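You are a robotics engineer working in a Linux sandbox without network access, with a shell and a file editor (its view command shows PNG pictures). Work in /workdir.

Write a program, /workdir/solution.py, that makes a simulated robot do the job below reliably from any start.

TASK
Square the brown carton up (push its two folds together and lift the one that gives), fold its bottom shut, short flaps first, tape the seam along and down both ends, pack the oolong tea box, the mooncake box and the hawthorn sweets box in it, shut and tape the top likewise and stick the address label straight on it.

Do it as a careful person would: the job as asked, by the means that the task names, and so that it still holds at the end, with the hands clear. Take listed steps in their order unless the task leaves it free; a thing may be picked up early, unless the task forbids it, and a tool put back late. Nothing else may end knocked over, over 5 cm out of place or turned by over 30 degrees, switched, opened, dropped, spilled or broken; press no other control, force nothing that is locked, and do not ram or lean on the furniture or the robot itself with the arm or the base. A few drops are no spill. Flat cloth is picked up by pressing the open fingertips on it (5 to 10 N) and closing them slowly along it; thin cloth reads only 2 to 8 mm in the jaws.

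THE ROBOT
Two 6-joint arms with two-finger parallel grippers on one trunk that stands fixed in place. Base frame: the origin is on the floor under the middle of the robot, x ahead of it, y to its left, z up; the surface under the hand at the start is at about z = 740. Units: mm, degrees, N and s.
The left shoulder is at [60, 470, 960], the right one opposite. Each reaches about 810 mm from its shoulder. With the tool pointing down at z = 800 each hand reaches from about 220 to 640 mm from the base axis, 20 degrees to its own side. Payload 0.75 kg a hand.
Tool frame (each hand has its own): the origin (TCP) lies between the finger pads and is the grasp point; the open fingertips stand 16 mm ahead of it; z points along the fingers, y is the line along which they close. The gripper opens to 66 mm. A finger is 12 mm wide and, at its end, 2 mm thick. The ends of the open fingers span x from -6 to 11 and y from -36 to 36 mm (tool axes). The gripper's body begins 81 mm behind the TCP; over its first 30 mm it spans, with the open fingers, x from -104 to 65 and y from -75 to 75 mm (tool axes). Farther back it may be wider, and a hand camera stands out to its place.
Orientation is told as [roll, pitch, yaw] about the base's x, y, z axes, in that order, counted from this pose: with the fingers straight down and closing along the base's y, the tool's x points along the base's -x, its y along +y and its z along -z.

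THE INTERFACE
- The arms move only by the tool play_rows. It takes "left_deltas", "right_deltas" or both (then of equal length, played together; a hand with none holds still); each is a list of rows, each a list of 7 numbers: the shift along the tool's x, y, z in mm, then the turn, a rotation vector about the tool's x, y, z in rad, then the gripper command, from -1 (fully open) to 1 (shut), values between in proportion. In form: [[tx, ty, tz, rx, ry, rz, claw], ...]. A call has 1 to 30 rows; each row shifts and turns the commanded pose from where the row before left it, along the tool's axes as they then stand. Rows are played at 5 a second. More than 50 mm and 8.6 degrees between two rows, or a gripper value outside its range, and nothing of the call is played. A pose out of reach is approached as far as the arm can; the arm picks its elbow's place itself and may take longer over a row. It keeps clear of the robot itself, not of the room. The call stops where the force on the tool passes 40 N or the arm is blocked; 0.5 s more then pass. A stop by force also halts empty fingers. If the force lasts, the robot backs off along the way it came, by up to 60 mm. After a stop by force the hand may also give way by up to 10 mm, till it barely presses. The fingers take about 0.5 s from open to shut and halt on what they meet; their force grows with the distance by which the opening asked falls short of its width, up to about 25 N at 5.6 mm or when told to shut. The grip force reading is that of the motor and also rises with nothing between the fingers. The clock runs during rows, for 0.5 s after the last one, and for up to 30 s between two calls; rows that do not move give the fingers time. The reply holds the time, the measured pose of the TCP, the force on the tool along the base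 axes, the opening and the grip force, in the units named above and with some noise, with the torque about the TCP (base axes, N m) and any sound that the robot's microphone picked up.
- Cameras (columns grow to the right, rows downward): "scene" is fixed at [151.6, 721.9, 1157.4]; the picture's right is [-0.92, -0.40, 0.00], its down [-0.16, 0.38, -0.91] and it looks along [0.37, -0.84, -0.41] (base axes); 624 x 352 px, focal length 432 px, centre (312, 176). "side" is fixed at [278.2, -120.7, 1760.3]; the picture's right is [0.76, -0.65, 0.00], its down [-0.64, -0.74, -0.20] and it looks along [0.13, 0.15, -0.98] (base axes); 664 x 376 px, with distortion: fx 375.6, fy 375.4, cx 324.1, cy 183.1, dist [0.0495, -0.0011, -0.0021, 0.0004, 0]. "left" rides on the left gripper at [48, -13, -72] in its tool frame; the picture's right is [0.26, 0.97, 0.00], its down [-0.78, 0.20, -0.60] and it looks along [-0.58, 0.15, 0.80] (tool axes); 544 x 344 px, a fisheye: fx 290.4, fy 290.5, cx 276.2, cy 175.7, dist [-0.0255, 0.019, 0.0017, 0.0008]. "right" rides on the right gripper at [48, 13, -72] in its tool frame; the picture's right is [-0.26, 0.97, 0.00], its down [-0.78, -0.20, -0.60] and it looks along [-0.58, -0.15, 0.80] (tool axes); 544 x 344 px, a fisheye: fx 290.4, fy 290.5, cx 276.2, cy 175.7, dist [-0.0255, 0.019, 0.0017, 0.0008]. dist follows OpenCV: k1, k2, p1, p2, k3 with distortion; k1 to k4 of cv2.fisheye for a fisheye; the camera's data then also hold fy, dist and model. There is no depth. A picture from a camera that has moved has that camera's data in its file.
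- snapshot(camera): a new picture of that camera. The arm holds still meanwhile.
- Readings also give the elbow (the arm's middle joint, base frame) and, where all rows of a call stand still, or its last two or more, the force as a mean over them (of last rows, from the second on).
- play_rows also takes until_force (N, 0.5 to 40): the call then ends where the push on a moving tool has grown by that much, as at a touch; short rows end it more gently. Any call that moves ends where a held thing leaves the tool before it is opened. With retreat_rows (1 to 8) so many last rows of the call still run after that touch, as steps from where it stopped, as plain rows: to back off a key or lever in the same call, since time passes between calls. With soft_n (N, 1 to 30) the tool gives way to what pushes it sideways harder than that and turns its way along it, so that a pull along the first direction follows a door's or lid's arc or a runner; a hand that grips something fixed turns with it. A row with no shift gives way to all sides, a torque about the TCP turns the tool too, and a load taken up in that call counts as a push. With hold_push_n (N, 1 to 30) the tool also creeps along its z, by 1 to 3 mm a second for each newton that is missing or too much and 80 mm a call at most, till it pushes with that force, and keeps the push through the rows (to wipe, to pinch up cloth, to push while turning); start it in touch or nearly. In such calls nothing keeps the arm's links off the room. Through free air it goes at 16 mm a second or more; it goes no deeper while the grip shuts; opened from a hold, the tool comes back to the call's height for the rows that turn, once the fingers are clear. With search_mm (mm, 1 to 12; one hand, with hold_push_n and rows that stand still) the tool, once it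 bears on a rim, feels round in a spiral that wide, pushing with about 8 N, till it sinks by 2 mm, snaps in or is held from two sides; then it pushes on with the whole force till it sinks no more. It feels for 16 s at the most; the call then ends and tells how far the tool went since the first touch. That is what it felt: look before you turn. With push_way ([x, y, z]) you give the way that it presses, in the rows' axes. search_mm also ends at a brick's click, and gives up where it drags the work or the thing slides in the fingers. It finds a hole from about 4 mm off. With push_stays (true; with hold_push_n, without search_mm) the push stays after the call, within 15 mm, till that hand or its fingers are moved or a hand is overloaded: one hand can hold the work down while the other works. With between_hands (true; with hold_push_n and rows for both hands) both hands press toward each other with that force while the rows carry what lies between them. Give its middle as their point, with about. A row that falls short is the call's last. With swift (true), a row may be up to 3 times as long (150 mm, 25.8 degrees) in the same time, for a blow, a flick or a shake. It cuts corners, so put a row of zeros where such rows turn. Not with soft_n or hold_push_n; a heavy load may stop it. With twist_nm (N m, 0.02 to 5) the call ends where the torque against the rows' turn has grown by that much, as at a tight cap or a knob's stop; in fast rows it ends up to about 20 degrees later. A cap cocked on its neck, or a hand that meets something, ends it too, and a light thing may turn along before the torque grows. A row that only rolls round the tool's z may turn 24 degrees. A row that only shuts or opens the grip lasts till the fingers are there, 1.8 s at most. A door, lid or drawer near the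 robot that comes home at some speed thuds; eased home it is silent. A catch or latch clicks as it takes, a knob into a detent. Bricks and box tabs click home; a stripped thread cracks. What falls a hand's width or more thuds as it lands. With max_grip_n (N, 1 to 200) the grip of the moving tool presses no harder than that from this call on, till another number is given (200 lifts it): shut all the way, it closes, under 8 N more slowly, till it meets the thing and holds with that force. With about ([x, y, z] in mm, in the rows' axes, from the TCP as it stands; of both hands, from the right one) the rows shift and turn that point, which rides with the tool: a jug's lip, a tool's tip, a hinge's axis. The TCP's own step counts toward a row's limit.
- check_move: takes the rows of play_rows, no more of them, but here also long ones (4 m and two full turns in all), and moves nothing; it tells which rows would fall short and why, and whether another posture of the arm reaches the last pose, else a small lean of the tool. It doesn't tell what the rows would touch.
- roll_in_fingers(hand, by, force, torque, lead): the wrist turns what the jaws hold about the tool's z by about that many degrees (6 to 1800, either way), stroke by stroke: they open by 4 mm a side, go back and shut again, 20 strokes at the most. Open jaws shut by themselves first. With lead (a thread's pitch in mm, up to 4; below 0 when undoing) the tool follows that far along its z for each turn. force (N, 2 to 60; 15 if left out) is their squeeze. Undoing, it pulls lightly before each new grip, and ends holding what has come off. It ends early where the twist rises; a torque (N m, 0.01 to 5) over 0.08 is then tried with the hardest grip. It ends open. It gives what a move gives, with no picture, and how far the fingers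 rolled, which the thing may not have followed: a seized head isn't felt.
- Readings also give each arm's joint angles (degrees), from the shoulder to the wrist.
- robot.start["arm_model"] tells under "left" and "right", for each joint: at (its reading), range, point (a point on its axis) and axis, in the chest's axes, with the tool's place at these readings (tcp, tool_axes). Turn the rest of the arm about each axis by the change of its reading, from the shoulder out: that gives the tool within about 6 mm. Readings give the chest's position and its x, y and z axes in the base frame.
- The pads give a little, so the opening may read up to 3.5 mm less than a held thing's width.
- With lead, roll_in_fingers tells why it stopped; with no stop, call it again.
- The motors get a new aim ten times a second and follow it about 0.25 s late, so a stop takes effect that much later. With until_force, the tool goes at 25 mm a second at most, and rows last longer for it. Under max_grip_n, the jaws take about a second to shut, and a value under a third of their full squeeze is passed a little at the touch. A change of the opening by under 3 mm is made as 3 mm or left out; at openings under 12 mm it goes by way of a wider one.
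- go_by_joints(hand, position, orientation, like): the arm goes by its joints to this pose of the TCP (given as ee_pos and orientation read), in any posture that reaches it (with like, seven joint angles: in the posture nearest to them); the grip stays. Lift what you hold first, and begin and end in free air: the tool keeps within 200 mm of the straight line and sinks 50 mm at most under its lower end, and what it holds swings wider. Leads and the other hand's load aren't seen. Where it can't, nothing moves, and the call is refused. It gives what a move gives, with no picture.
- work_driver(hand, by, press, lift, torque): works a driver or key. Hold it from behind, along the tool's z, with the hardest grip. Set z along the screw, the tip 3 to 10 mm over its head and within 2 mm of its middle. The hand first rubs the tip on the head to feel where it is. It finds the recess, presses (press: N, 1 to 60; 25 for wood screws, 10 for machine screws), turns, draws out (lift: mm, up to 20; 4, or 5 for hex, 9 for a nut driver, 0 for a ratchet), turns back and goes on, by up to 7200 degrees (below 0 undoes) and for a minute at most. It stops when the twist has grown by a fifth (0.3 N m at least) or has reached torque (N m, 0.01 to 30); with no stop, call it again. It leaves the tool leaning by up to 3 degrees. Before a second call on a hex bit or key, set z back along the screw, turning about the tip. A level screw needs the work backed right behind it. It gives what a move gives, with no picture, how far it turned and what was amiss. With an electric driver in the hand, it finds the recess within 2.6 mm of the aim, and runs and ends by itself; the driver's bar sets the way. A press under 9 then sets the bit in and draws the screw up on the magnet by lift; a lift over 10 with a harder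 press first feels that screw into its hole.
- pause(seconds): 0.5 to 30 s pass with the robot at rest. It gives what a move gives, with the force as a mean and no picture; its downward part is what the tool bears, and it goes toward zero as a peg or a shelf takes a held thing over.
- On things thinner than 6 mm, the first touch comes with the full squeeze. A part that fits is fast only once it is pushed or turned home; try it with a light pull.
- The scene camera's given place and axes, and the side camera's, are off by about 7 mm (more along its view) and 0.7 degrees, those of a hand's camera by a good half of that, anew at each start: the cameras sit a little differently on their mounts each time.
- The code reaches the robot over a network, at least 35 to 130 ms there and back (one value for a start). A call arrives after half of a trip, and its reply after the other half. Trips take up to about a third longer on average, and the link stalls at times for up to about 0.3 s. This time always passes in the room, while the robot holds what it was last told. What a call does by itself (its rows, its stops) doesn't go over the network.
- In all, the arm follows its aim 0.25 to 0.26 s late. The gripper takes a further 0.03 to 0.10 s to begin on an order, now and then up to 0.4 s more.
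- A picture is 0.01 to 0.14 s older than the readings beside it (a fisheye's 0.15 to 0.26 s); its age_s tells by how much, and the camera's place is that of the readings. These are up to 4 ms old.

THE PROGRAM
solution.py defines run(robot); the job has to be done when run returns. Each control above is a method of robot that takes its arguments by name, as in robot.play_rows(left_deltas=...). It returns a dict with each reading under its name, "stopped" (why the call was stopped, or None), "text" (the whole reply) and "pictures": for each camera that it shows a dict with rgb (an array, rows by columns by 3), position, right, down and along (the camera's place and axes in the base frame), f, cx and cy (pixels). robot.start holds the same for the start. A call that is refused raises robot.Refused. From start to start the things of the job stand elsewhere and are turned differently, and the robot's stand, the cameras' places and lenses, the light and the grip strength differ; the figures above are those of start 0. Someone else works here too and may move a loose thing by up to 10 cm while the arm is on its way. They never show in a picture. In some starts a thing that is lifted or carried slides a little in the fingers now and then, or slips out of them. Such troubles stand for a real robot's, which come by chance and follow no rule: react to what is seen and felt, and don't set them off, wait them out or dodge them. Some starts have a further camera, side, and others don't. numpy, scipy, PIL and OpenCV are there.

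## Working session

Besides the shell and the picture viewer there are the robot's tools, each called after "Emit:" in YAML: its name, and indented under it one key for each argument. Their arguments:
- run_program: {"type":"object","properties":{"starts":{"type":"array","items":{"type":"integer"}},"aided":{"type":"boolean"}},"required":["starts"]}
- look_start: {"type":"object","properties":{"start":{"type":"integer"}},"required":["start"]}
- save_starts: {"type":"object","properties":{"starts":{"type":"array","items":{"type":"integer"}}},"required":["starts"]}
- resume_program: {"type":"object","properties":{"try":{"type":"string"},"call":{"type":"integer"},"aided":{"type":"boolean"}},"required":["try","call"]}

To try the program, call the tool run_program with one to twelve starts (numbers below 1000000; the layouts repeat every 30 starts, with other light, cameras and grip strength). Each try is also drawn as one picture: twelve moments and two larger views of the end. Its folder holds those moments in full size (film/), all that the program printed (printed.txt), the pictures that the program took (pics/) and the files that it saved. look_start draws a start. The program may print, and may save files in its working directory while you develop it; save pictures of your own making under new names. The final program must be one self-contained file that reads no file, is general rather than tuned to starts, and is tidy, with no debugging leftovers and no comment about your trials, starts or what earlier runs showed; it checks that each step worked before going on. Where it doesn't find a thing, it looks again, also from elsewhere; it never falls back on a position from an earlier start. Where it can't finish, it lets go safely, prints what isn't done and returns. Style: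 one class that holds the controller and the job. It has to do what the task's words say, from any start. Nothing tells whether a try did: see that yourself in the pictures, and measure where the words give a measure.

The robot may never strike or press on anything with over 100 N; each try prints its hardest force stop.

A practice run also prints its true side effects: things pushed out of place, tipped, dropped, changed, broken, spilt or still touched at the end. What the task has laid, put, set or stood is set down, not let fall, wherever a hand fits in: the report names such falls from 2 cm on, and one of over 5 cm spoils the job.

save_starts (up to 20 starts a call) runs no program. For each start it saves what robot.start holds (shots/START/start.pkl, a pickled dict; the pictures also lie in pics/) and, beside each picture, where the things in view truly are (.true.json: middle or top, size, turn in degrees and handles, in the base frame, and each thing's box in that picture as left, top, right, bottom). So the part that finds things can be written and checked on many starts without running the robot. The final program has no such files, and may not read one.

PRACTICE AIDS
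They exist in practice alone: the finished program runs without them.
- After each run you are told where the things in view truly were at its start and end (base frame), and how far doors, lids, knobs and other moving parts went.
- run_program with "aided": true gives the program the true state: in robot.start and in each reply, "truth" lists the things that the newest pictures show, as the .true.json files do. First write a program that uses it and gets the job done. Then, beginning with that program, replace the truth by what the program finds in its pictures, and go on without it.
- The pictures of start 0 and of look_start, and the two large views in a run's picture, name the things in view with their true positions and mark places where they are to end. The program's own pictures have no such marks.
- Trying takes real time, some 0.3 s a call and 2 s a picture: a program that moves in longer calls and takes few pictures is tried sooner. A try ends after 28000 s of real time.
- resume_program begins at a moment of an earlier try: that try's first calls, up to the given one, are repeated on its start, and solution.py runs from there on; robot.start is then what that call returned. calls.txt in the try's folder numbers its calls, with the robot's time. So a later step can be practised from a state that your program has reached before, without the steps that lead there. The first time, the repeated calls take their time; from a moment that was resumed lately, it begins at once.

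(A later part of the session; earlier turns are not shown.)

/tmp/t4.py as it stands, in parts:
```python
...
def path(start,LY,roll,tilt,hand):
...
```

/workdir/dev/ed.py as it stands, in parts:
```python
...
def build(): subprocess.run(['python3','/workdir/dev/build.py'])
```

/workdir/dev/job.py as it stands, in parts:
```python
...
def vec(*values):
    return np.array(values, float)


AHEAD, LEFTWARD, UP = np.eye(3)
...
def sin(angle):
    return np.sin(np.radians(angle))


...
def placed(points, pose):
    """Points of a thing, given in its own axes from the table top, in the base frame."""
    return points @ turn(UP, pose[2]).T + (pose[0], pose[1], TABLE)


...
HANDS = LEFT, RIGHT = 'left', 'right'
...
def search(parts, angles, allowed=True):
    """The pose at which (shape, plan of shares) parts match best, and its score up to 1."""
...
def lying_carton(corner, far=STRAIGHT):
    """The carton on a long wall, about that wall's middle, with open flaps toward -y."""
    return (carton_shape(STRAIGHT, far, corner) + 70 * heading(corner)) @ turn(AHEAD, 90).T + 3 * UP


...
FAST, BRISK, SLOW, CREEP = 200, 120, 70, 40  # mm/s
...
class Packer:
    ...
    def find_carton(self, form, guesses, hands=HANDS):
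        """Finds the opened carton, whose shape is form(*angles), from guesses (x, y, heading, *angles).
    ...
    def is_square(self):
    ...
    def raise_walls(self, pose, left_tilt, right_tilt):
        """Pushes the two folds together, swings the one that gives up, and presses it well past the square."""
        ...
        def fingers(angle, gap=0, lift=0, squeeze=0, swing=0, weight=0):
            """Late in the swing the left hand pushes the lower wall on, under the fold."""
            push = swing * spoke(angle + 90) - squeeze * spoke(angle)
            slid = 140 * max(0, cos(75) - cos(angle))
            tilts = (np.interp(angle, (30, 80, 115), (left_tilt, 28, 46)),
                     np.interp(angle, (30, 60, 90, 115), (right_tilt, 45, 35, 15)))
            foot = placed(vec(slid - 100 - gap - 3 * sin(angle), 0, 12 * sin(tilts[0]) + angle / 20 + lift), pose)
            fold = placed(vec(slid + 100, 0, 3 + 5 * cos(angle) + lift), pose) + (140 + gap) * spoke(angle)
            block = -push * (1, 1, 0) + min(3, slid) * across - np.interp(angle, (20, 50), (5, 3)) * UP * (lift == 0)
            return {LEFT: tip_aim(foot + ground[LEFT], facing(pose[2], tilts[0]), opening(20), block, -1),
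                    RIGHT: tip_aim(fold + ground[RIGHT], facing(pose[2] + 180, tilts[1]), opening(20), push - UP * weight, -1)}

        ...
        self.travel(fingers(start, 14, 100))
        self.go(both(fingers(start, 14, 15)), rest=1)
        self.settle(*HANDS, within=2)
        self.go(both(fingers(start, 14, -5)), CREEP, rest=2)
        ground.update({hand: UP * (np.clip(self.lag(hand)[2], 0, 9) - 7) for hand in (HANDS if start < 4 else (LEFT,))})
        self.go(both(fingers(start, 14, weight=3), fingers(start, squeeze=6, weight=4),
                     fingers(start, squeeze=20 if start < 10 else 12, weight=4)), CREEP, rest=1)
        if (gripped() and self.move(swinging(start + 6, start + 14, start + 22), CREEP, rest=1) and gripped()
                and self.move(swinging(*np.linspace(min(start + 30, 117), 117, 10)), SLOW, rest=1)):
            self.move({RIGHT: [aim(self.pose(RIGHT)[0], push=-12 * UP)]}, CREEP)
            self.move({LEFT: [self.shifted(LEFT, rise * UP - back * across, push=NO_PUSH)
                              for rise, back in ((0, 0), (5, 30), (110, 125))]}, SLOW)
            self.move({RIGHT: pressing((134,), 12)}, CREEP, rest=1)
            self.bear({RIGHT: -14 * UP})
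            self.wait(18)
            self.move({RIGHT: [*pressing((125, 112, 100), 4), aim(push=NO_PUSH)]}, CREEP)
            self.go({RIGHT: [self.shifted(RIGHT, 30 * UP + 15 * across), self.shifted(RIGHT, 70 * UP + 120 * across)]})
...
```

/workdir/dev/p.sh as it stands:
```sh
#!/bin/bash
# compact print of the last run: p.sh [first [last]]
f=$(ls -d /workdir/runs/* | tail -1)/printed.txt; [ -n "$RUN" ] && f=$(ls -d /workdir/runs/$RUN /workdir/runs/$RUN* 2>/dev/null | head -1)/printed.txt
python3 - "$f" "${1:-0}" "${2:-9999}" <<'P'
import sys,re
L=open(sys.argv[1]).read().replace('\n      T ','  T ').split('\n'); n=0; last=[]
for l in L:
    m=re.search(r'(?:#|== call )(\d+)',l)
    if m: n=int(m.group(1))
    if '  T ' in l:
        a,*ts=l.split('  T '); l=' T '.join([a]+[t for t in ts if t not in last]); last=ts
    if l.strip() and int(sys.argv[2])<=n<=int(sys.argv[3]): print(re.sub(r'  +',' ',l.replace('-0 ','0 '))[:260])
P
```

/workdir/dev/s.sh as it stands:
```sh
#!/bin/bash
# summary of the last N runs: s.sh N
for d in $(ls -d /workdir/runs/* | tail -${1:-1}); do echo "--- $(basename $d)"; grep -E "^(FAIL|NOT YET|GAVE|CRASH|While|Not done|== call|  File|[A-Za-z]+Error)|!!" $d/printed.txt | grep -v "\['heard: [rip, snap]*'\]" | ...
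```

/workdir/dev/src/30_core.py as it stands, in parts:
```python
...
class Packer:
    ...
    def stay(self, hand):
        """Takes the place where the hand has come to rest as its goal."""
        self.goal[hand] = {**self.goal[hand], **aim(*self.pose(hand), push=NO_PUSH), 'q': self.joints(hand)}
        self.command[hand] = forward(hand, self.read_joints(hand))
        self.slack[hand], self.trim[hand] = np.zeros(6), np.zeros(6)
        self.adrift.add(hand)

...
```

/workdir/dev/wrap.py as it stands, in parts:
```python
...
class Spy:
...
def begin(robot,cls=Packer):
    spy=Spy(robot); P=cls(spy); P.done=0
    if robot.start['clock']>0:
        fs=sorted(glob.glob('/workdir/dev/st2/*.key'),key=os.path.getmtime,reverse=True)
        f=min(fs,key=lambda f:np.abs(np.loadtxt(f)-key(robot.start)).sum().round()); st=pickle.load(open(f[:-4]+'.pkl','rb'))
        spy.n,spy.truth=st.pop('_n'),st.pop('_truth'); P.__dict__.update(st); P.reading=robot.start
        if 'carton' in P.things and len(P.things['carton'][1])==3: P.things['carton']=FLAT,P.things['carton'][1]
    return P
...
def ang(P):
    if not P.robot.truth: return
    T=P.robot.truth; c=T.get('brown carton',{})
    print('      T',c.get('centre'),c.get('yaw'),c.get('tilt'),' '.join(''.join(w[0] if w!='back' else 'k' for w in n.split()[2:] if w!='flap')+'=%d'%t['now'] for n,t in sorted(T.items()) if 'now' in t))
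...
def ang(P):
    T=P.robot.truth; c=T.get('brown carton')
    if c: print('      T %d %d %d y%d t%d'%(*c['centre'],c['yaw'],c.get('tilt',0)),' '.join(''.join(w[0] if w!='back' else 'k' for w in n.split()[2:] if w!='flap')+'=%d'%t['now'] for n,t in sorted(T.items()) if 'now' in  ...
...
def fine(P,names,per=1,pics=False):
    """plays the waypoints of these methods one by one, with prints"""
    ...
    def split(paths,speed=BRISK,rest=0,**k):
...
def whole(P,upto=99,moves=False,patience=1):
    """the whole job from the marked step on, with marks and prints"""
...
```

```bash
cd /workdir; dev/p.sh 105 | cut -c1-190
```

```text
== call 107 t=144 laid
 #109 l 425 263 770 lag 1 -1 -2 F 0 0 2 w 20.5 || r 426 -127 774 lag -2 0 1 F -1 -1 2 w 21.1 T 424 133 742 y-90 t0 
 #110 l 423 265 768 lag -2 1 -4 F 3 -2 -3 w 20.5
 #111 l 424 264 772 lag -1 1 0 F 0 -1 -3 w 20.5
 #112 l 427 263 756 lag 2 -1 5 F -4 2 2 w 20.5 || r 428 -125 758 lag 0 1 5 F -4 -4 5 w 21.4
 #113 l 427 263 757 lag 2 -1 2 F 2 -2 0 w 20.1 || r 428 -126 758 lag 0 1 2 F 3 3 1 w 21.1
 #114 l 420 244 757 lag -4 -6 2 F -4 5 1 w 20.5 || r 425 -110 758 lag -3 3 2 F -4 -5 4 w 21.1
 #115 l 421 245 757 lag -3 -4 2 F -3 23 3 w 20.5 || r 425 -108 758 lag -2 5 1 F -1 -23 5 w 21.1 T 424 134 742 y-90 t0 
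 #116 l 422 245 757 lag -3 -5 2 F -3 20 2 w 20.1 || r 424 -106 772 lag -3 5 1 F 1 -19 -2 w 21.1 T 424 134 742 y-91 t0 lw=7
 #117 l 422 246 757 lag -2 -5 1 F -3 20 3 w 20.1 || r 425 -103 790 lag -3 6 0 F 0 -20 -2 w 21.1 T 424 134 742 y-91 t0 lw=14
 #118 l 423 246 757 lag -2 -5 1 F 0 18 -1 w 20.5 || r 424 -95 812 lag -3 7 4 F -1 -17 3 w 21.1 T 424 134 742 y-91 t0 lw=24
 #119 l 422 246 757 lag -2 -5 1 F 1 16 0 w 20.5 || r 423 -86 828 lag -4 8 3 F -1 -16 3 w 21.1 T 424 134 742 y-91 t0 lw=32
 #120 l 422 248 757 lag -3 -5 0 F 5 10 0 w 20.5 || r 422 -74 846 lag -5 8 3 F 2 -10 5 w 20.8 T 423 134 742 y-91 t0 lw=41
 #121 l 422 249 757 lag -3 -5 0 F 6 7 -2 w 20.5 || r 420 -59 861 lag -7 6 2 F 0 -10 6 w 21.1 T 423 134 743 y-91 t1 lw=51
 #122 l 421 249 757 lag -4 -5 0 F 5 6 -4 w 20.5 || r 420 -42 874 lag -7 5 3 F -3 -12 8 w 21.1 T 423 134 743 y-90 t1 lw=60
 #123 l 420 250 759 lag -4 -6 1 F 3 4 -3 w 20.1 || r 419 -19 885 lag -7 6 4 F -4 -8 10 w 20.8 T 422 134 744 y-90 t1 lw=71
 #124 l 423 245 760 lag -2 -4 2 F 0 8 0 w 20.5 || r 422 -6 892 lag -5 4 4 F -4 -7 10 w 20.8 T 425 128 746 y-90 t2 lw=79
 #125 l 426 229 761 lag 1 3 2 F -4 15 2 w 20.5 || r 426 -10 895 lag -1 0 4 F -4 -13 11 w 21.4 T 428 111 746 y-90 t2 lw=85
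 #126 l 429 212 759 lag 4 8 0 F -3 20 2 w 20.5 || r 431 -13 897 lag 4 -5 7 F -6 -17 15 w 21.4 T 432 93 746 y-89 t2 lw=90
 #127 l 427 188 760 lag 2 6 1 F -2 8 1 w 20.5 || r 434 -13 896 lag 7 -6 10 F -1 -4 15 w 20.8 T 430 66 745 y-90 t2 lw=101
 #128 l 420 153 762 lag -5 -6 3 F -3 3 1 w 20.5 || r 420 -7 866 lag -6 -2 -12 F -4 -4 4 w 21.1 T 417 1 749 y-91 t4 lw=135
 #129 r 419 -8 865 lag -1 -1 -1 F 6 5 9 w 21.4 T 417 -1 748 y-91 t4 lw=135
 #130 l 422 157 760 lag -3 -3 1 F -4 1 -1 w 20.5 T 416 -3 747 y-91 t3 lw=135
 #131 l 424 190 765 lag -1 0 1 F 4 -2 -3 w 20.5 T 415 -4 742 y-91 t0 lw=132
 #132 l 422 285 869 lag -2 1 0 F 4 -1 -2 w 20.5
 #133 r 413 -15 850 lag -4 -4 -12 F 4 4 2 w 21.1 T 415 -3 742 y-91 t0 lw=134
 #134 r 414 -14 847 lag -3 -4 -4 F 0 -3 17 w 20.5 T 416 -1 742 y-91 t0 lw=135
 #135 r 414 -14 846 lag -3 -3 0 F 0 -3 20 w 20.5 T 416 0 742 y-91 t0 lw=135
 #137 r 413 -37 852 lag -2 -3 -9 F 6 5 -1 w 21.1 T 418 16 742 y-90 t0 lw=117
 #138 r 411 -64 868 lag -4 -2 -8 F 4 5 -2 w 21.1 T 418 20 742 y-90 t0 lw=98
 #139 r 413 -92 878 lag -2 -2 -6 F 5 3 -2 w 21.1 T 418 20 742 y-90 t0 lw=92
 #140 r 414 -90 883 lag -1 0 -1 F 4 4 -1 w 21.1
 #141 r 416 -107 911 lag 0 -2 -3 F 2 2 -1 w 21.1
 #142 r 416 -209 954 lag 0 0 0 F 4 2 0 w 21.1
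 fit find_carton [421. 28.2 -89.5 92.1] 0.90
== call 148 t=209 square the carton
```

```bash
cd /workdir; cat > solution.py <<'E'
import sys; sys.path.insert(0,'/workdir/dev')
from wrap import *
def run(robot):
    P=begin(robot); P.done=1
    for h in HANDS: P.stay(h)
    P.things['carton']=lying_carton(44),vec(427.3,102.9,-91.3,44.3); P.find_carton(lying_carton,[P.things['carton'][1]]); ang(P)
    fine(P,['raise_walls']); P.raise_walls(P.things['carton'][1],7,29); print(P.is_square()); ang(P); print('\n'*3000)
E
```

```text
(no output)
```

Emit:
resume_program:
  try: "098_start16"
  call: 124
  aided: true

```text
start 16: the program ran to its end; ended at 236 s after 48 calls; force stops 1, the hardest at 40 N; side effects: none; picture: runs/104_start16/film.png
truly, at the start (base frame, mm): brown carton middle [489.0, 154.0, 742.0], turned -89.0 degrees; oolong tea box middle [384.0, -142.0, 760.0], turned -139.0 degrees; brown carton inside top [445.0, 154.0, 813.0], turned -89.0 degrees; mooncake box middle [327.0, 2.0, 758.0], turned -73.0 degrees; hawthorn sweets box middle [308.0, -294.0, 756.0], turned -141.0 degrees; address label middle [420.0, -327.0, 815.0], turned -87.0 degrees; brown carton left bottom flap middle [407.0, 183.0, 748.0], turned to 0.0 degrees (shut 90.0, open 0.0); brown carton front bottom flap middle [403.0, 153.0, 742.0], turned to 0.0 degrees (shut 90.0, open 0.0); brown carton left wall middle [489.0, 184.0, 748.0], turned to 2.0 degrees (shut 90.0, open 0.0); brown carton back bottom flap middle [404.0, 13.0, 751.0], turned to 0.0 degrees (shut 90.0, open 0.0); brown carton left top flap middle [571.0, 185.0, 748.0], turned to 0.0 degrees (shut 90.0, open 0.0); red tape gun middle [437.0, 385.0, 769.0], turned 15.0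 degrees; brown carton back wall middle [491.0, 14.0, 751.0], turned to 178.0 degrees (shut 90.0, open 0.0); brown carton front top flap middle [576.0, 155.0, 742.0], turned to 0.0 degrees (shut 90.0, open 0.0); label feeder middle [446.0, -326.0, 777.0], turned -87.0 degrees; brown carton back top flap middle [577.0, 15.0, 751.0], turned to 0.0 degrees (shut 90.0, open 0.0)
truly, at the end (base frame, mm): brown carton middle [421.0, -20.0, 742.0], turned -92.0 degrees; oolong tea box middle [329.0, -466.0, 760.0], turned -151.0 degrees; mooncake box middle [502.0, -471.0, 758.0], turned 178.0 degrees; hawthorn sweets box middle [308.0, -294.0, 756.0], turned -141.0 degrees; address label middle [420.0, -327.0, 815.0], turned -87.0 degrees; brown carton right bottom flap middle [335.0, -117.0, 814.0], turned to -0.0 degrees (shut 90.0, open 0.0); brown carton left bottom flap middle [342.0, 87.0, 814.0], turned to 0.4 degrees (shut 90.0, open 0.0); brown carton back bottom flap middle [335.0, -12.0, 885.0], turned to 0.5 degrees (shut 90.0, open 0.0); brown carton right wall middle [418.0, -119.0, 814.0], turned to 92.2 degrees (shut 90.0, open 0.0); brown carton left wall middle [425.0, 84.0, 814.0], turned to 92.2 degrees (shut 90.0, open 0.0); brown carton back wall middle [421.0, -15.0, 885.0], turned to 87.8 degrees (shut 90.0, open 0.0); label feeder middle [446.0, -326.0, 777.0], turned -87.0 degrees; brown carton right top flap middle [500.0, -122.0, 814.0], turned to -0.0 degrees (shut 90.0, open 0.0); brown carton left top flap middle [507.0, 81.0, 814.0], turned to -0.0 degrees (shut 90.0, open 0.0); brown carton back top flap middle [508.0, -18.0, 885.0], turned to 0.0 degrees (shut 90.0, open 0.0); red tape gun middle [437.0, 385.0, 769.0], turned 15.0 degrees
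truly, parts that move: brown carton left bottom flap turns from 90 (shut) to 0 (open) degrees: 0 at the start, 0 to 0.5 on the way, 0.4 at the end; brown carton front bottom flap turns from 90 (shut) to 0 (open) degrees: 0 at the start, -0.1 to 0 on the way, 0 at the end; brown carton left wall turns from 90 (shut) to 0 (open) degrees: 2 at the start, 2 to 135 on the way, 92.2 at the end; brown carton back bottom flap turns from 90 (shut) to 0 (open) degrees: 0 at the start, 0 to 0.6 on the way, 0.5 at the end; brown carton left top flap turns from 90 (shut) to 0 (open) degrees: 0 at the start, 0 to 0 on the way, -0 at the end; brown carton back wall turns from 90 (shut) to 0 (open) degrees: 178 at the start, 45 to 178 on the way, 87.8 at the end; brown carton front top flap turns from 90 (shut) to 0 (open) degrees: 0 at the start, 0 to 0.1 on the way, 0 at the end; brown carton back top flap turns from 90 (shut) to 0 (open) degrees: 0 at the start, 0 to 0 on the way, 0 at the end
```

```bash
cd /workdir; dev/p.sh | cut -c1-190
```

```text
 T 425 95 742 y-92 t0 lw=44
 #130 l 430 229 777 lag 0 0 3 F -2 2 2 w 19.8 || r 419 -122 879 lag -3 0 0 F 1 0 1 w 20.1
 #131 l 430 229 774 lag 0 0 0 F 0 0 2 w 19.8 || r 424 -123 877 lag 2 -1 -1 F -4 -1 0 w 20.1
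 #132 r 422 -122 875 lag -1 0 -3 F 4 1 -1 w 20.1
 #133 r 423 -121 877 lag 1 1 -1 F 4 2 -2 w 20.1
 #134 l 431 229 756 lag 1 1 2 F -4 5 15 w 21.1 || r 425 -122 862 lag 3 0 4 F 1 0 2 w 20.1
 #135 l 431 229 756 lag 1 1 2 F -7 5 20 w 21.1 || r 423 -124 860 lag 1 -2 -3 F -1 0 -2 w 20.1
 #136 l 434 221 756 lag 4 6 2 F -4 12 13 w 20.5 || r 418 -110 849 lag -5 3 -4 F -3 -3 2 w 20.1 T 425 96 742 y-92 t0 lw=43
 #137 l 433 214 757 lag 3 0 2 F -4 16 12 w 20.1 || r 416 -105 848 lag -7 7 -6 F -3 -6 4 w 19.8 T 425 101 742 y-93 t0 lw=42
 #138 l 433 215 757 lag 3 0 2 F 3 17 14 w 20.1 || r 416 -94 859 lag -6 8 -3 F -3 -11 9 w 19.5 T 425 101 742 y-93 t0 lw=50
 #139 l 432 215 757 lag 2 -1 2 F 5 11 8 w 19.8 || r 416 -77 872 lag -7 9 0 F -2 -6 4 w 20.1 T 425 99 743 y-93 t1 lw=60
 #140 l 430 212 758 lag 0 -5 2 F 2 3 -1 w 19.8 || r 416 -63 882 lag -7 6 1 F -3 -6 7 w 20.1 T 423 95 743 y-92 t1 lw=68
 #141 l 428 212 758 lag -1 -6 2 F 2 2 -1 w 20.1 || r 417 -44 889 lag -7 6 1 F -3 -5 8 w 20.1 T 422 95 744 y-92 t1 lw=77
 #142 l 429 207 757 lag 0 -1 1 F -5 13 10 w 20.1 || r 418 -43 890 lag -6 5 0 F -4 -5 8 w 19.8 T 423 90 744 y-92 t1 lw=79
 #143 l 431 200 757 lag 2 2 1 F -5 18 16 w 20.5 || r 419 -43 892 lag -5 5 0 F -4 -6 8 w 19.8 T 425 83 744 y-92 t1 lw=82
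 #144 l 433 191 757 lag 4 4 1 F -4 16 8 w 20.1 || r 421 -45 893 lag -3 3 1 F -4 -10 9 w 19.8 T 426 73 744 y-92 t1 lw=85
 #145 l 434 182 758 lag 5 6 1 F -4 19 11 w 20.1 || r 424 -47 895 lag 0 0 2 F -3 -10 9 w 19.8 T 428 63 744 y-92 t1 lw=88
 #146 l 435 172 757 lag 7 7 1 F -2 20 10 w 20.1 || r 424 -48 896 lag 1 -1 3 F -4 -12 12 w 20.1 T 428 52 744 y-92 t1 lw=92
 #147 l 427 149 757 lag -1 -4 1 F -3 3 6 w 19.8 || r 420 -41 892 lag -4 4 2 F -4 -3 9 w 20.1 T 424 26 742 y-92 t0 lw=104
 #148 l 426 136 757 lag -2 -6 1 F -4 7 8 w 20.1 || r 418 -38 888 lag -6 6 0 F -3 -1 9 w 20.1 T 421 12 742 y-92 t0 lw=111
 #149 l 429 130 757 lag 1 -2 0 F -4 8 9 w 20.1 || r 418 -38 884 lag -6 6 -1 F -3 -1 7 w 20.1 T 420 -1 742 y-92 t0 lw=116
 #150 l 431 123 757 lag 4 2 0 F -3 11 9 w 20.1 || r 419 -43 870 lag -5 1 -9 F -4 -4 5 w 19.8 T 420 -30 743 y-93 t1 lw=128
 #151 r 417 -45 862 lag -2 -2 -8 F 2 0 10 w 19.8 T 418 -41 745 y-93 t2 lw=135
 #152 l 431 123 757 lag 4 2 0 F -5 8 8 w 20.1
 #153 l 426 151 757 lag -3 0 -5 F 3 -3 -2 w 19.8 T 417 -42 742 y-93 t0 lw=134
 #154 l 431 246 858 lag 1 0 -8 F 4 -1 -2 w 19.8
 #155 r 411 -53 849 lag -3 -4 -11 F 5 3 2 w 20.1 T 417 -42 742 y-93 t0 lw=135
 #156 r 413 -51 848 lag -1 -2 -1 F -1 -3 17 w 19.1 T 418 -40 742 y-93 t0 lw=135
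 #157 r 413 -51 848 lag -1 -2 0 F -1 -3 19 w 19.1
 #159 r 411 -74 855 lag -2 -2 -7 F 5 4 0 w 20.1 T 421 -26 742 y-92 t0 lw=118
 #160 r 409 -101 871 lag -3 -1 -7 F 4 5 -1 w 20.1 T 421 -20 742 y-92 t0 lw=100
 #161 r 411 -127 880 lag -1 1 -5 F 4 5 -1 w 20.1 T 421 -20 742 y-92 t0 lw=92
 #162 r 411 -127 884 lag -1 1 -2 F 4 4 -1 w 20.1
 #163 r 412 -142 914 lag 1 1 -1 F 4 3 -2 w 20.1
 #164 r 409 -246 956 lag 0 2 0 F 3 2 0 w 20.1
True
```

```bash
cd /workdir; python3 - <<'E'
import sys; sys.path.insert(0,'dev'); from ed import *
rep('50',"""            foot = placed(vec(slid - 100 - gap - 3 * sin(angle), 0, 12 * sin(tilts[0]) + angle / 20 + lift), pose)
""","""            height = 12 * sin(tilts[0]) + np.interp(angle, (0, 45, 75), (0, 2, 12))
            foot = placed(vec(slid - 100 - gap - 3 * sin(angle), 0, height + lift), pose)
""")
rep('50',"np.interp(angle, (20, 50), (5, 3)) * UP","np.interp(angle, (20, 60), (5, 0)) * UP")
rep('50',"117, 10)), SLOW, rest=1)):","117, 10)), 55, rest=1)):")
build()
E
cat > solution.py <<'E'
import sys; sys.path.insert(0,'/workdir/dev')
from wrap import *
def run(robot):
    P=begin(robot); whole(P)
E
python3 dev/dry3.py 3 25 16 4 7 12| cut -c1-200
```

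```text
25 square the c t=50 calls 13 pics 4 arms 113 joint 23 q6 14 room 4 <square:1155.raise_walls:1213 ('l', 46, array([402., 364., 802.]))>
25 stand it on  t=68 calls 22 pics 8 arms 182 joint 22 q6 27 room 8 <stand_up:1243 ('l', 20, array([183.,  97., 843.]))>
12 square the c t=49 calls 13 pics 4 arms 113 joint 31 q6 31 room 6 <square:1155.raise_walls:1213 ('l', 50, array([420., 280., 804.]))>
```

Emit:
run_program:
  starts: [16,25,7]
  aided: true

```text
start 16: the program ran to its end; ended at 1036 s after 652 calls; force stops 0; side effects: none; picture: runs/105_start16/film.png
truly, at the start (base frame, mm): brown carton middle [489.0, 154.0, 742.0], turned -89.0 degrees; oolong tea box middle [384.0, -142.0, 760.0], turned -139.0 degrees; brown carton inside top [445.0, 154.0, 813.0], turned -89.0 degrees; mooncake box middle [327.0, 2.0, 758.0], turned -73.0 degrees; hawthorn sweets box middle [308.0, -294.0, 756.0], turned -141.0 degrees; address label middle [420.0, -327.0, 815.0], turned -87.0 degrees; brown carton left bottom flap middle [407.0, 183.0, 748.0], turned to 0.0 degrees (shut 90.0, open 0.0); brown carton front bottom flap middle [403.0, 153.0, 742.0], turned to 0.0 degrees (shut 90.0, open 0.0); brown carton left wall middle [489.0, 184.0, 748.0], turned to 2.0 degrees (shut 90.0, open 0.0); brown carton back bottom flap middle [404.0, 13.0, 751.0], turned to 0.0 degrees (shut 90.0, open 0.0); brown carton left top flap middle [571.0, 185.0, 748.0], turned to 0.0 degrees (shut 90.0, open 0.0); red tape gun middle [437.0, 385.0, 769.0], turned 15.0 degrees; brown carton back wall middle [491.0, 14.0, 751.0], turned to 178.0 degrees (shut 90.0, open 0.0); brown carton front top flap middle [576.0, 155.0, 742.0], turned to 0.0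 degrees (shut 90.0, open 0.0); label feeder middle [446.0, -326.0, 777.0], turned -87.0 degrees; brown carton back top flap middle [577.0, 15.0, 751.0], turned to 0.0 degrees (shut 90.0, open 0.0)
truly, at the end (base frame, mm): brown carton middle [382.0, 78.0, 792.0], turned 23.0 degrees; address label middle [420.0, -327.0, 815.0], turned -87.0 degrees; label feeder middle [446.0, -326.0, 777.0], turned -87.0 degrees; red tape gun middle [443.0, 391.0, 769.0], turned 14.0 degrees; brown carton front top flap middle [395.0, 45.0, 843.0], turned to 90.3 degrees (shut 90.0, open 0.0); brown carton right top flap middle [472.0, 37.0, 839.0], turned to 90.0 degrees (shut 90.0, open 0.0); brown carton left top flap middle [349.0, -12.0, 839.0], turned to 90.0 degrees (shut 90.0, open 0.0); brown carton back top flap middle [426.0, -20.0, 843.0], turned to 90.3 degrees (shut 90.0, open 0.0); brown carton back wall middle [440.0, -53.0, 792.0], turned to 91.3 degrees (shut 90.0, open 0.0); brown carton left wall middle [317.0, -27.0, 792.0], turned to 88.7 degrees (shut 90.0, open 0.0); brown carton right wall middle [505.0, 52.0, 792.0], turned to 88.7 degrees (shut 90.0, open 0.0); brown carton front bottom flap middle [395.0, 45.0, 742.0], turned to 90.0 degrees (shut 90.0, open 0.0)
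truly, parts that move: brown carton left bottom flap turns from 90 (shut) to 0 (open) degrees: 0 at the start, 0 to 144.4 on the way, 89.7 at the end; brown carton front bottom flap turns from 90 (shut) to 0 (open) degrees: 0 at the start, -0.4 to 90.4 on the way, 90 at the end; brown carton left wall turns from 90 (shut) to 0 (open) degrees: 2 at the start, 2 to 135 on the way, 88.7 at the end; brown carton back bottom flap turns from 90 (shut) to 0 (open) degrees: 0 at the start, -6.8 to 90.4 on the way, 90 at the end; brown carton left top flap turns from 90 (shut) to 0 (open) degrees: 0 at the start, 0 to 141.5 on the way, 90 at the end; brown carton back wall turns from 90 (shut) to 0 (open) degrees: 178 at the start, 45 to 178 on the way, 91.3 at the end; brown carton front top flap turns from 90 (shut) to 0 (open) degrees: 0 at the start, -108.4 to 90.4 on the way, 90.3 at the end; brown carton back top flap turns from 90 (shut) to 0 (open) degrees: 0 at the start, -117.4 to 90.4 on the way, 90.3 at the end

start 25: the program ran to its end; ended at 400 s after 265 calls; force stops 0; side effects: none; picture: runs/105_start25/film.png
truly, at the start (base frame, mm): brown carton middle [411.0, 148.0, 742.0], turned -80.0 degrees; oolong tea box middle [296.0, -173.0, 760.0], turned -18.0 degrees; brown carton inside top [367.0, 140.0, 813.0], turned -80.0 degrees; mooncake box middle [519.0, -315.0, 758.0], turned 9.0 degrees; hawthorn sweets box middle [381.0, -387.0, 756.0], turned 14.0 degrees; address label middle [466.0, -172.0, 815.0], turned -61.0 degrees; label feeder middle [488.0, -159.0, 777.0], turned -61.0 degrees; brown carton right bottom flap middle [360.0, -34.0, 744.0], turned to -0.0 degrees (shut 90.0, open 0.0); brown carton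 back bottom flap middle [351.0, -5.0, 751.0], turned to 0.0 degrees (shut 90.0, open 0.0); brown carton right wall middle [441.0, -20.0, 744.0], turned to 2.0 degrees (shut 90.0, open 0.0); brown carton back wall middle [436.0, 10.0, 751.0], turned to 178.0 degrees (shut 90.0, open 0.0); brown carton front bottom flap middle [326.0, 132.0, 742.0], turned to 0.0 degrees (shut 90.0, open 0.0); brown carton left bottom flap middle [325.0, 163.0, 748.0], turned to 0.0 degrees (shut 90.0, open 0.0); brown carton left wall middle [406.0, 177.0, 748.0], turned to 2.0 degrees (shut 90.0, open 0.0); brown carton back top flap middle [521.0, 25.0, 751.0], turned to 0.0 degrees (shut 90.0, open 0.0); brown carton left top flap middle [487.0, 192.0, 748.0], turned to 0.0 degrees (shut 90.0, open 0.0)
truly, at the end (base frame, mm): brown carton middle [488.0, 246.0, 861.0], turned 178.0 degrees; oolong tea box middle [334.0, -281.0, 760.0], turned 0.0 degrees; brown carton inside top [486.0, 175.0, 906.0], turned 178.0 degrees; mooncake box middle [519.0, -315.0, 758.0], turned 9.0 degrees; hawthorn sweets box middle [381.0, -387.0, 756.0], turned 14.0 degrees; address label middle [466.0, -172.0, 815.0], turned -61.0 degrees; brown carton right bottom flap middle [416.0, 175.0, 909.0], turned to 88.7 degrees (shut 90.0, open 0.0); brown carton front bottom flap middle [487.0, 219.0, 934.0], turned to 51.2 degrees (shut 90.0, open 0.0); brown carton right wall middle [381.0, 178.0, 861.0], turned to 87.2 degrees (shut 90.0, open 0.0); brown carton back bottom flap middle [478.0, 131.0, 934.0], turned to 52.3 degrees (shut 90.0, open 0.0); brown carton left bottom flap middle [549.0, 174.0, 909.0], turned to 88.6 degrees (shut 90.0, open 0.0); brown carton back wall middle [477.0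, 103.0, 861.0], turned to 92.8 degrees (shut 90.0, open 0.0); brown carton right top flap middle [381.0, 178.0, 779.0], turned to 0.0 degrees (shut 90.0, open 0.0); brown carton front top flap middle [488.0, 246.0, 775.0], turned to 0.7 degrees (shut 90.0, open 0.0); brown carton left wall middle [584.0, 172.0, 861.0], turned to 87.2 degrees (shut 90.0, open 0.0); label feeder middle [488.0, -159.0, 777.0], turned -61.0 degrees
truly, parts that move: brown carton right bottom flap turns from 90 (shut) to 0 (open) degrees: -0 at the start, -0 to 143.3 on the way, 88.7 at the end; brown carton back bottom flap turns from 90 (shut) to 0 (open) degrees: 0 at the start, -12.2 to 90.4 on the way, 52.3 at the end; brown carton right wall turns from 90 (shut) to 0 (open) degrees: 2 at the start, 2 to 135 on the way, 87.2 at the end; brown carton back wall turns from 90 (shut) to 0 (open) degrees: 178 at the start, 45 to 178 on the way, 92.8 at the end; brown carton front bottom flap turns from 90 (shut) to 0 (open) degrees: 0 at the start, -0.6 to 90.4 on the way, 51.2 at the end; brown carton left bottom flap turns from 90 (shut) to 0 (open) degrees: 0 at the start, 0 to 142.4 on the way, 88.6 at the end; brown carton left wall turns from 90 (shut) to 0 (open) degrees: 2 at the start, 2 to 135 on the way, 87.2 at the end; brown carton back top flap turns from 90 (shut) to 0 (open) degrees: 0 at the start, -1 to 2.4 on the way, -0.1 at the end

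start 7: the program ran to its end; ended at 721 s after 602 calls; force stops 0; side effects: none; picture: runs/105_start7/film.png
truly, at the start (base frame, mm): brown carton middle [420.0, 109.0, 742.0], turned -88.0 degrees; oolong tea box middle [336.0, -268.0, 760.0], turned 60.0 degrees; brown carton inside top [375.0, 107.0, 813.0], turned -88.0 degrees; mooncake box middle [459.0, -354.0, 758.0], turned 76.0 degrees; hawthorn sweets box middle [320.0, -436.0, 756.0], turned -87.0 degrees; address label middle [651.0, -282.0, 815.0], turned -79.0 degrees; brown carton left bottom flap middle [336.0, 135.0, 748.0], turned to 0.0 degrees (shut 90.0, open 0.0); brown carton front bottom flap middle [334.0, 105.0, 742.0], turned to 0.0 degrees (shut 90.0, open 0.0); brown carton left wall middle [419.0, 139.0, 748.0], turned to 2.0 degrees (shut 90.0, open 0.0); brown carton back bottom flap middle [339.0, -35.0, 751.0], turned to 0.0 degrees (shut 90.0, open 0.0); brown carton back wall middle [426.0, -31.0, 751.0], turned to 178.0 degrees (shut 90.0, open 0.0); brown carton right bottom flap middle [345.0, -65.0, 744.0], turned to -0.0 degrees (shut 90.0, open 0.0); brown carton left top flap middle [501.0, 142.0, 748.0], turned to 0.0 degrees (shut 90.0, open 0.0); brown carton front top flap middle [506.0, 112.0, 742.0], turned to 0.0 degrees (shut 90.0, open 0.0); brown carton right wall middle [427.0, -62.0, 744.0], turned to 2.0 degrees (shut 90.0, open 0.0); brown carton back top flap middle [512.0, -28.0, 751.0], turned to 0.0 degrees (shut 90.0, open 0.0)
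truly, at the end (base frame, mm): brown carton middle [294.0, 94.0, 861.0], turned -133.0 degrees; oolong tea box middle [302.0, -279.0, 760.0], turned 121.0 degrees; brown carton inside top [347.0, 45.0, 906.0], turned -133.0 degrees; mooncake box middle [459.0, -354.0, 758.0], turned 76.0 degrees; hawthorn sweets box middle [320.0, -436.0, 756.0], turned -87.0 degrees; address label middle [651.0, -282.0, 815.0], turned -79.0 degrees; brown carton left bottom flap middle [391.0, 94.0, 907.0], turned to 92.4 degrees (shut 90.0, open 0.0); brown carton front bottom flap middle [320.0, 70.0, 912.0], turned to 90.5 degrees (shut 90.0, open 0.0); brown carton left wall middle [416.0, 119.0, 861.0], turned to 89.3 degrees (shut 90.0, open 0.0); brown carton back bottom flap middle [372.0, 20.0, 912.0], turned to 90.5 degrees (shut 90.0, open 0.0); brown carton right bottom flap middle [301.0, -4.0, 906.0], turned to 92.9 degrees (shut 90.0, open 0.0); brown carton right wall middle [277.0, -30.0, 861.0], turned to 89.3 degrees (shut 90.0, open 0.0); red tape gun middle [376.0, 418.0, 789.0], turned 2.0 degrees; brown carton left top flap middle [416.0, 119.0, 779.0], turned to -0.0 degrees (shut 90.0, open 0.0); brown carton back wall middle [398.0, -5.0, 861.0], turned to 90.7 degrees (shut 90.0, open 0.0); brown carton front top flap middle [295.0, 94.0, 775.0], turned to 1.0 degrees (shut 90.0, open 0.0)
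truly, parts that move: brown carton left bottom flap turns from 90 (shut) to 0 (open) degrees: 0 at the start, 0 to 143 on the way, 92.4 at the end; brown carton front bottom flap turns from 90 (shut) to 0 (open) degrees: 0 at the start, -0.3 to 90.6 on the way, 90.5 at the end; brown carton left wall turns from 90 (shut) to 0 (open) degrees: 2 at the start, 2 to 135 on the way, 89.3 at the end; brown carton back bottom flap turns from 90 (shut) to 0 (open) degrees: 0 at the start, -6.2 to 90.6 on the way, 90.5 at the end; brown carton back wall turns from 90 (shut) to 0 (open) degrees: 178 at the start, 45 to 178 on the way, 90.7 at the end; brown carton right bottom flap turns from 90 (shut) to 0 (open) degrees: -0 at the start, -0 to 143.7 on the way, 92.9 at the end; brown carton left top flap turns from 90 (shut) to 0 (open) degrees: 0 at the start, 0 to 0 on the way, -0 at the end; brown carton front top flap turns from 90 (shut) to 0 (open) degrees: 0 at the start, -0.3 to 3.6 on the way, 1 at the end
```

```bash
cd /workdir; cat > dev/tl.py <<'E'
import glob,re,sys
for f in sorted(glob.glob('/workdir/runs/*/printed.txt'))[-int(sys.argv[1]):]:
    out=[]; heard=''; name=f.split('/')[-2]
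    for l in open(f).read().split('\n'):
        if 'gauge_gun' in l and 'fit' in l:
            if out: print(name,' '.join(out))
            v=re.findall(r'-?\d+\.?\d*',l.split('gauge_gun')[1]); out=['z%s r%s |'%(v[2],v[4])]; heard=''
        if 'heard' in l: heard+='r'*len(re.findall(r'\brip\b',l))+'S'*('snap' in l)
        m=re.search(r'T roller \[(.*?)\] believed \[(.*?)\]',l)
        if m:
            a,b=[[float(x) for x in m.group(i).split()] for i in (1,2)]
            out.append('%s(%d,%d)%+d/%+d'%(heard,a[0],a[2],a[1],b[1])); heard=''
    if out: print(name,' '.join(out))
E
dev/s.sh 3; python3 dev/tl.py 3
```

```text
--- 105_start16
[36 find things] [92 laid] [115 square carton] [129 stand it on end] 
 !!#209 ['heard: thud', 'stopped in row 7 (left hand): held thing left tool; commanded pose is now measured one']
FAIL #209 shut and tape bottom RuntimeError('the arm was stopped (stopped in row 7 (left hand): held thing left tool; commanded pose is now measured one)') [('seal', 1636), ('return_gun', 1577), ('go', 669)]
NOT YET #235 shut and tape bottom
[278 shut and tape bottom] [304 turn carton over] [327 spread top flaps] [376 pack oolong tea box] [409 pack mooncake box] [442 pack hawthorn sweets box] 
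 !!#489 ['stopped in row 7 (left hand): held thing left tool; commanded pose is now measured one']
FAIL #525 shut and tape top RuntimeError('the roller has left carton') [('seal', 1635), ('lay_tape', 1561), ('tape_seam', 1533)]
NOT YET #553 shut and tape top
FAIL #605 shut and tape top RuntimeError('the left hand does not reach [ 547. 45. 1054.]') [('lay_tape', 1564), ('tape_far_end', 1544), ('go', 668), ('move', 640)]
NOT YET #652 shut and tape top
GAVE UP early

--- 105_start25
[36 find things] [95 laid] [116 square carton] [131 stand it on end] 
FAIL #203 shut and tape bottom RuntimeError('the tape does not take on end of carton') [('seal', 1635), ('lay_tape', 1557), ('tape_near_end', 1505)]
NOT YET #251 shut and tape bottom
FAIL #251 shut and tape bottom RuntimeError('the right hand does not reach [ 509. 50. 1013.]') [('shut_flaps', 1620), ('travel', 731), ('go', 668), ('move', 640)]
NOT YET #265 shut and tape bottom
GAVE UP early

--- 105_start7
[36 find things] [55 laid] [76 square carton] [93 stand it on end] 
 !!#173 ['stopped in row 6 (left hand): held thing left tool; commanded pose is now measured one']
FAIL #173 shut and tape bottom RuntimeError('the arm was stopped (stopped in row 6 (left hand): held thing left tool; commanded pose is now measured one)') [('seal', 1636), ('return_gun', 1577), ('go', 669)]
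FAIL #219 check shut and tape bottom RuntimeError('the gun is not to be seen') [('is_sealed', 1645), ('find_again', 986), ('insist', 799)]
FAIL #248 shut and tape bottom RuntimeError('the gun is not to be seen') [('seal', 1633), ('take_gun', 1438), ('find_again', 986), ('insist', 799)]
FAIL #292 check shut and tape bottom RuntimeError('the gun is not to be seen') [('is_sealed', 1645), ('find_again', 986), ('insist', 799)]
FAIL #321 shut and tape bottom RuntimeError('the gun is not to be seen') [('seal', 1633), ('take_gun', 1438), ('find_again', 986), ('insist', 799)]
FAIL #365 check shut and tape bottom RuntimeError('the gun is not to be seen') [('is_sealed', 1645), ('find_again', 986), ('insist', 799)]
FAIL #394 shut and tape bottom RuntimeError('the gun is not to be seen') [('seal', 1633), ('take_gun', 1438), ('find_again', 986), ('insist', 799)]
FAIL #438 check shut and tape bottom RuntimeError('the gun is not to be seen') [('is_sealed', 1645), ('find_again', 986), ('insist', 799)]
FAIL #467 shut and tape bottom RuntimeError('the gun is not to be seen') [('seal', 1633), ('take_gun', 1438), ('find_again', 986), ('insist', 799)]
FAIL #511 check shut and tape bottom RuntimeError('the gun is not to be seen') [('is_sealed', 1645), ('find_again', 986), ('insist', 799)]
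FAIL #540 shut and tape bottom RuntimeError('the gun is not to be seen') [('seal', 1633), ('take_gun', 1438), ('find_again', 986), ('insist', 799)]
FAIL #584 check shut and tape bottom RuntimeError('the gun is not to be seen') [('is_sealed', 1645), ('find_again', 986), ('insist', 799)]
GAVE UP shut and tape bottom

105_start16 z2. r0.9 | (-120,-84)-8/-13 r(-117,-13)-12/-15 r(-89,11)+2/-10 rr(-31,11)+2/-11 r(25,11)-3/-13 r(83,12)-5/-13 rr(115,-76)-14/-24
105_start16 z0.5 r1.5 | r(-115,-79)-8/-13 rrS(-114,-16)+1/-12 r(-111,-1)+1/-2 S(-126,-8)+81/+2
105_start16 z-1.5 r4.2 | r(-113,-68)-8/-13 rrS(-115,-14)-8/-13 rr(-80,13)-7/-17 rr(-26,12)-3/-17 r(34,12)-6/-18 rr(91,12)-6/-20
105_start25 z-3.9 r5.5 | (-118,-70)+14/-15 (-116,0)+20/-12 (-118,-74)+10/-25 (-119,-9)+23/-20 (-118,-79)+29/-6 (-119,-7)+45/-3 (-120,-79)+33/-18 (-119,-10)+36/-12
105_start7 z2.2 r1.5 | (-117,-79)-15/-14 r(-119,-7)-10/-15 r(-86,12)+1/-10 rr(-31,11)+2/-12 r(29,11)-2/-13 rr(87,12)+1/-12 rr(119,-67)+8/-21
```

```bash
cd /workdir; RUN=105_start25 dev/p.sh 170 215 | grep -v "fit find_c" | cut -c1-200; echo; RUN=105_start16 dev/p.sh 178 212 | grep -v "fit find_c\|heard: [rip, ]*'" | cut -c1-200;  RUN=105_start16 dev/p.sh 480 530 | grep -v "fit find_c\|heard: [rip, ]*'" | cut -c1-200; echo; RUN=105_start7 dev/p.sh 165 176 | grep -v "fit find_c\|heard: [rip, ]*'" | cut -c1-200; sed -n 1572,1584p dev/job.py
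```

```text
 #185 w 24.1 a 0 T roller [-118 14 -70] believed [-91 -15 -72] rot [-5 -7 8] carton [-1 6 1]
 #187 w 22.8 a 0 T roller [-116 20 -0] believed [-98 -12 -4] rot [-4 -8 6] carton [-1 6 1]
 #190 w 25.6 a -9 T roller [-118 10 -74] believed [-78 -25 -75] rot [-8 -9 11] carton [-1 6 1]
 #192 w 22.4 a -9 T roller [-119 23 -9] believed [-99 -20 -10] rot [-12 -10 5] carton [-1 6 1]
 #195 w 25.4 a 9 T roller [-118 29 -79] believed [-79 -6 -75] rot [-9 -9 11] carton [-1 6 1]
 #197 w 22.1 a 9 T roller [-119 45 -7] believed [-100 -3 -6] rot [-15 -10 5] carton [-1 6 1]
 #200 w 26.7 a 0 T roller [-120 33 -79] believed [-68 -18 -76] rot [-18 -13 12] carton [-1 6 1]
 #202 w 21.6 a 0 T roller [-119 36 -10] believed [-101 -12 -5] rot [-14 -10 4] carton [-1 6 -0]
FAIL #203 shut and tape the bottom RuntimeError('the tape does not take on the end of the carton') [('seal', 1635), ('lay_tape', 1557), ('tape_near_end', 1505)]
 #203 l 262 -76 1101 lag 10 8 1 F -3 6 -8 w 21.6 || r 393 81 929 lag 0 -2 -1 F 0 -2 19 w 59.9 T 293 99 862 y-134 t90 kb=90 fb=90 lb=90 lw=89 rb=91
Trying to shut and tape the bottom: the tape does not take on the end of the carton
 fit find_gun [445.1 397.1 14.6] 0.91

 #185 w 23.4 a 0 T roller [-120 -8 -84] believed [-91 -13 -77] rot [-4 0 7] carton [-3 0 1]
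 #187 w 22.8 a 0 T roller [-117 -12 -13] believed [-97 -15 -8] rot [0 1 5] carton [-3 0 1]
 #191 w 21.8 a 0 T roller [-89 2 11] believed [-87 -10 10] rot [-3 -1 -1] carton [-3 0 1]
 #195 w 21.8 a 0 T roller [-31 2 11] believed [-30 -11 9] rot [-3 -1 -1] carton [-3 -2 1]
 #197 w 21.8 a 0 T roller [25 -3 11] believed [27 -13 9] rot [-1 -2 -1] carton [-3 -2 1]
 #199 w 21.8 a 0 T roller [83 -5 12] believed [84 -13 9] rot [-1 -1 -1] carton [-3 -2 1]
 #204 w 22.8 a 0 T roller [115 -14 -76] believed [108 -24 -52] rot [5 -5 -8] carton [-3 -2 1]
 !!#206 ['heard: snap']
 !!#209 ['heard: thud', 'stopped in row 7 (left hand): the held thing left the tool; the commanded pose is now the measured one']
FAIL #209 shut and tape the bottom RuntimeError('the arm was stopped (stopped in row 7 (left hand): the held thing left the tool; the commanded pose is now the measured one)') [('seal', 1636), ('retur
 #209 l 467 383 947 lag 0 0 0 F 0 0 2 w 0.0 || r 294 -11 1020 lag 0 0 0 F 1 1 -1 w 59.4 T 287 85 861 y-132 t90 kb=90 fb=90 ft=3 lb=90 lw=87 rb=90
Trying to shut and tape the bottom: the arm was stopped (stopped in row 7 (left hand): the held thing left the tool; the commanded pose is now the measured one)
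 fit find_gun [330.1 278. 330.5] 0.71
 !!#489 ['stopped in row 7 (left hand): the held thing left the tool; the commanded pose is now the measured one']
 fit find_gun [431.7 388.5 15.1] 0.69
 fit take_gun [433.4 388.4 14.5] 0.92
 fit gauge_gun [ 7.4 0.6 0.5 -4.9 1.5 0. ] 0.83
 #514 w 23.4 a 0 T roller [-115 -8 -79] believed [-88 -13 -75] rot [-1 0 8] carton [-5 -3 -1]
 !!#516 ['heard: rip, snap, rip']
 #516 w 22.4 a 0 T roller [-114 1 -16] believed [-95 -12 -14] rot [-8 -1 4] carton [-4 -3 -1]
 #520 w 22.1 a 0 T roller [-111 1 -1] believed [-98 -2 6] rot [-1 0 2] carton [-4 -2 -2]
 !!#524 ['heard: snap']
 #524 w 22.8 a 0 T roller [-126 81 -8] believed [-34 2 -13] rot [-8 -14 5] carton [44 -60 -26]
FAIL #525 shut and tape the top RuntimeError('the roller has left the carton') [('seal', 1635), ('lay_tape', 1561), ('tape_seam', 1533)]
 #525 l 336 9 1026 lag -6 -2 -24 F 0 -7 -2 w 22.8 || r 398 1 861 lag 3 -4 -2 F -1 -1 7 w 29.7 T 382 79 792 y22 t90 kb=90 kt=90 fb=90 ft=46 lb=89 lt=90 lw=88 rb=89 rt=90
Trying to shut and tape the top: the roller has left the carton
 fit find_gun [438.5 398. 15.1] 0.73

 #168 w 22.1 a 0 T roller [119 8 -67] believed [108 -21 -51] rot [2 -9 -5] carton [3 1 1]
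 !!#170 ['heard: snap']
 !!#173 ['stopped in row 6 (left hand): the held thing left the tool; the commanded pose is now the measured one']
FAIL #173 shut and tape the bottom RuntimeError('the arm was stopped (stopped in row 6 (left hand): the held thing left the tool; the commanded pose is now the measured one)') [('seal', 1636), ('retur
 #173 l 458 341 975 lag 0 0 0 F 1 -1 2 w 0.0 || r 296 -10 1020 lag 0 0 0 F 1 0 -2 w 59.5 T 294 94 861 y-133 t90 kb=90 fb=90 lb=92 lw=89 rb=92
Trying to shut and tape the bottom: the arm was stopped (stopped in row 6 (left hand): the held thing left the tool; the commanded pose is now the measured one)
 fit find_gun [ 414.6 -317.4 326.4] 0.20
 fit find_gun [ 454.7 -297.5 233.6] 0.17
 fit find_gun [ 456.8 -293.4 244.4] 0.24
 fit find_gun [ 444.7 -359.5 77.4] 0.23
 fit find_gun [ 472. -312. 220.9] 0.17

    def return_gun(self):
        """Lays the gun down where it lay, roller first."""
        hanging = self.gun_grasp(self.gun_home, GUN_DROOP, 35)
        self.travel({LEFT: {**hanging, 'place': hanging['place'] + 155 * UP - 60 * AHEAD}})
        self.go({LEFT: [hanging]}, rest=1)
        self.contact[LEFT], self.gun_grip = FINGERTIPS, None
        self.move({LEFT: [{**self.gun_grasp(self.gun_home, GUN_DROOP), 'push': 3 * UP}]}, CREEP)
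        self.move({LEFT: [{**self.gun_grasp(self.gun_home, droop), 'push': UP}
                          for droop in np.linspace(GUN_DROOP, 1, 5)]}, SLOW, max_grip_n=12)
        self.release(LEFT, HANDLE_WIDTH + 13, HOVER)

    def is_taped(self):
```

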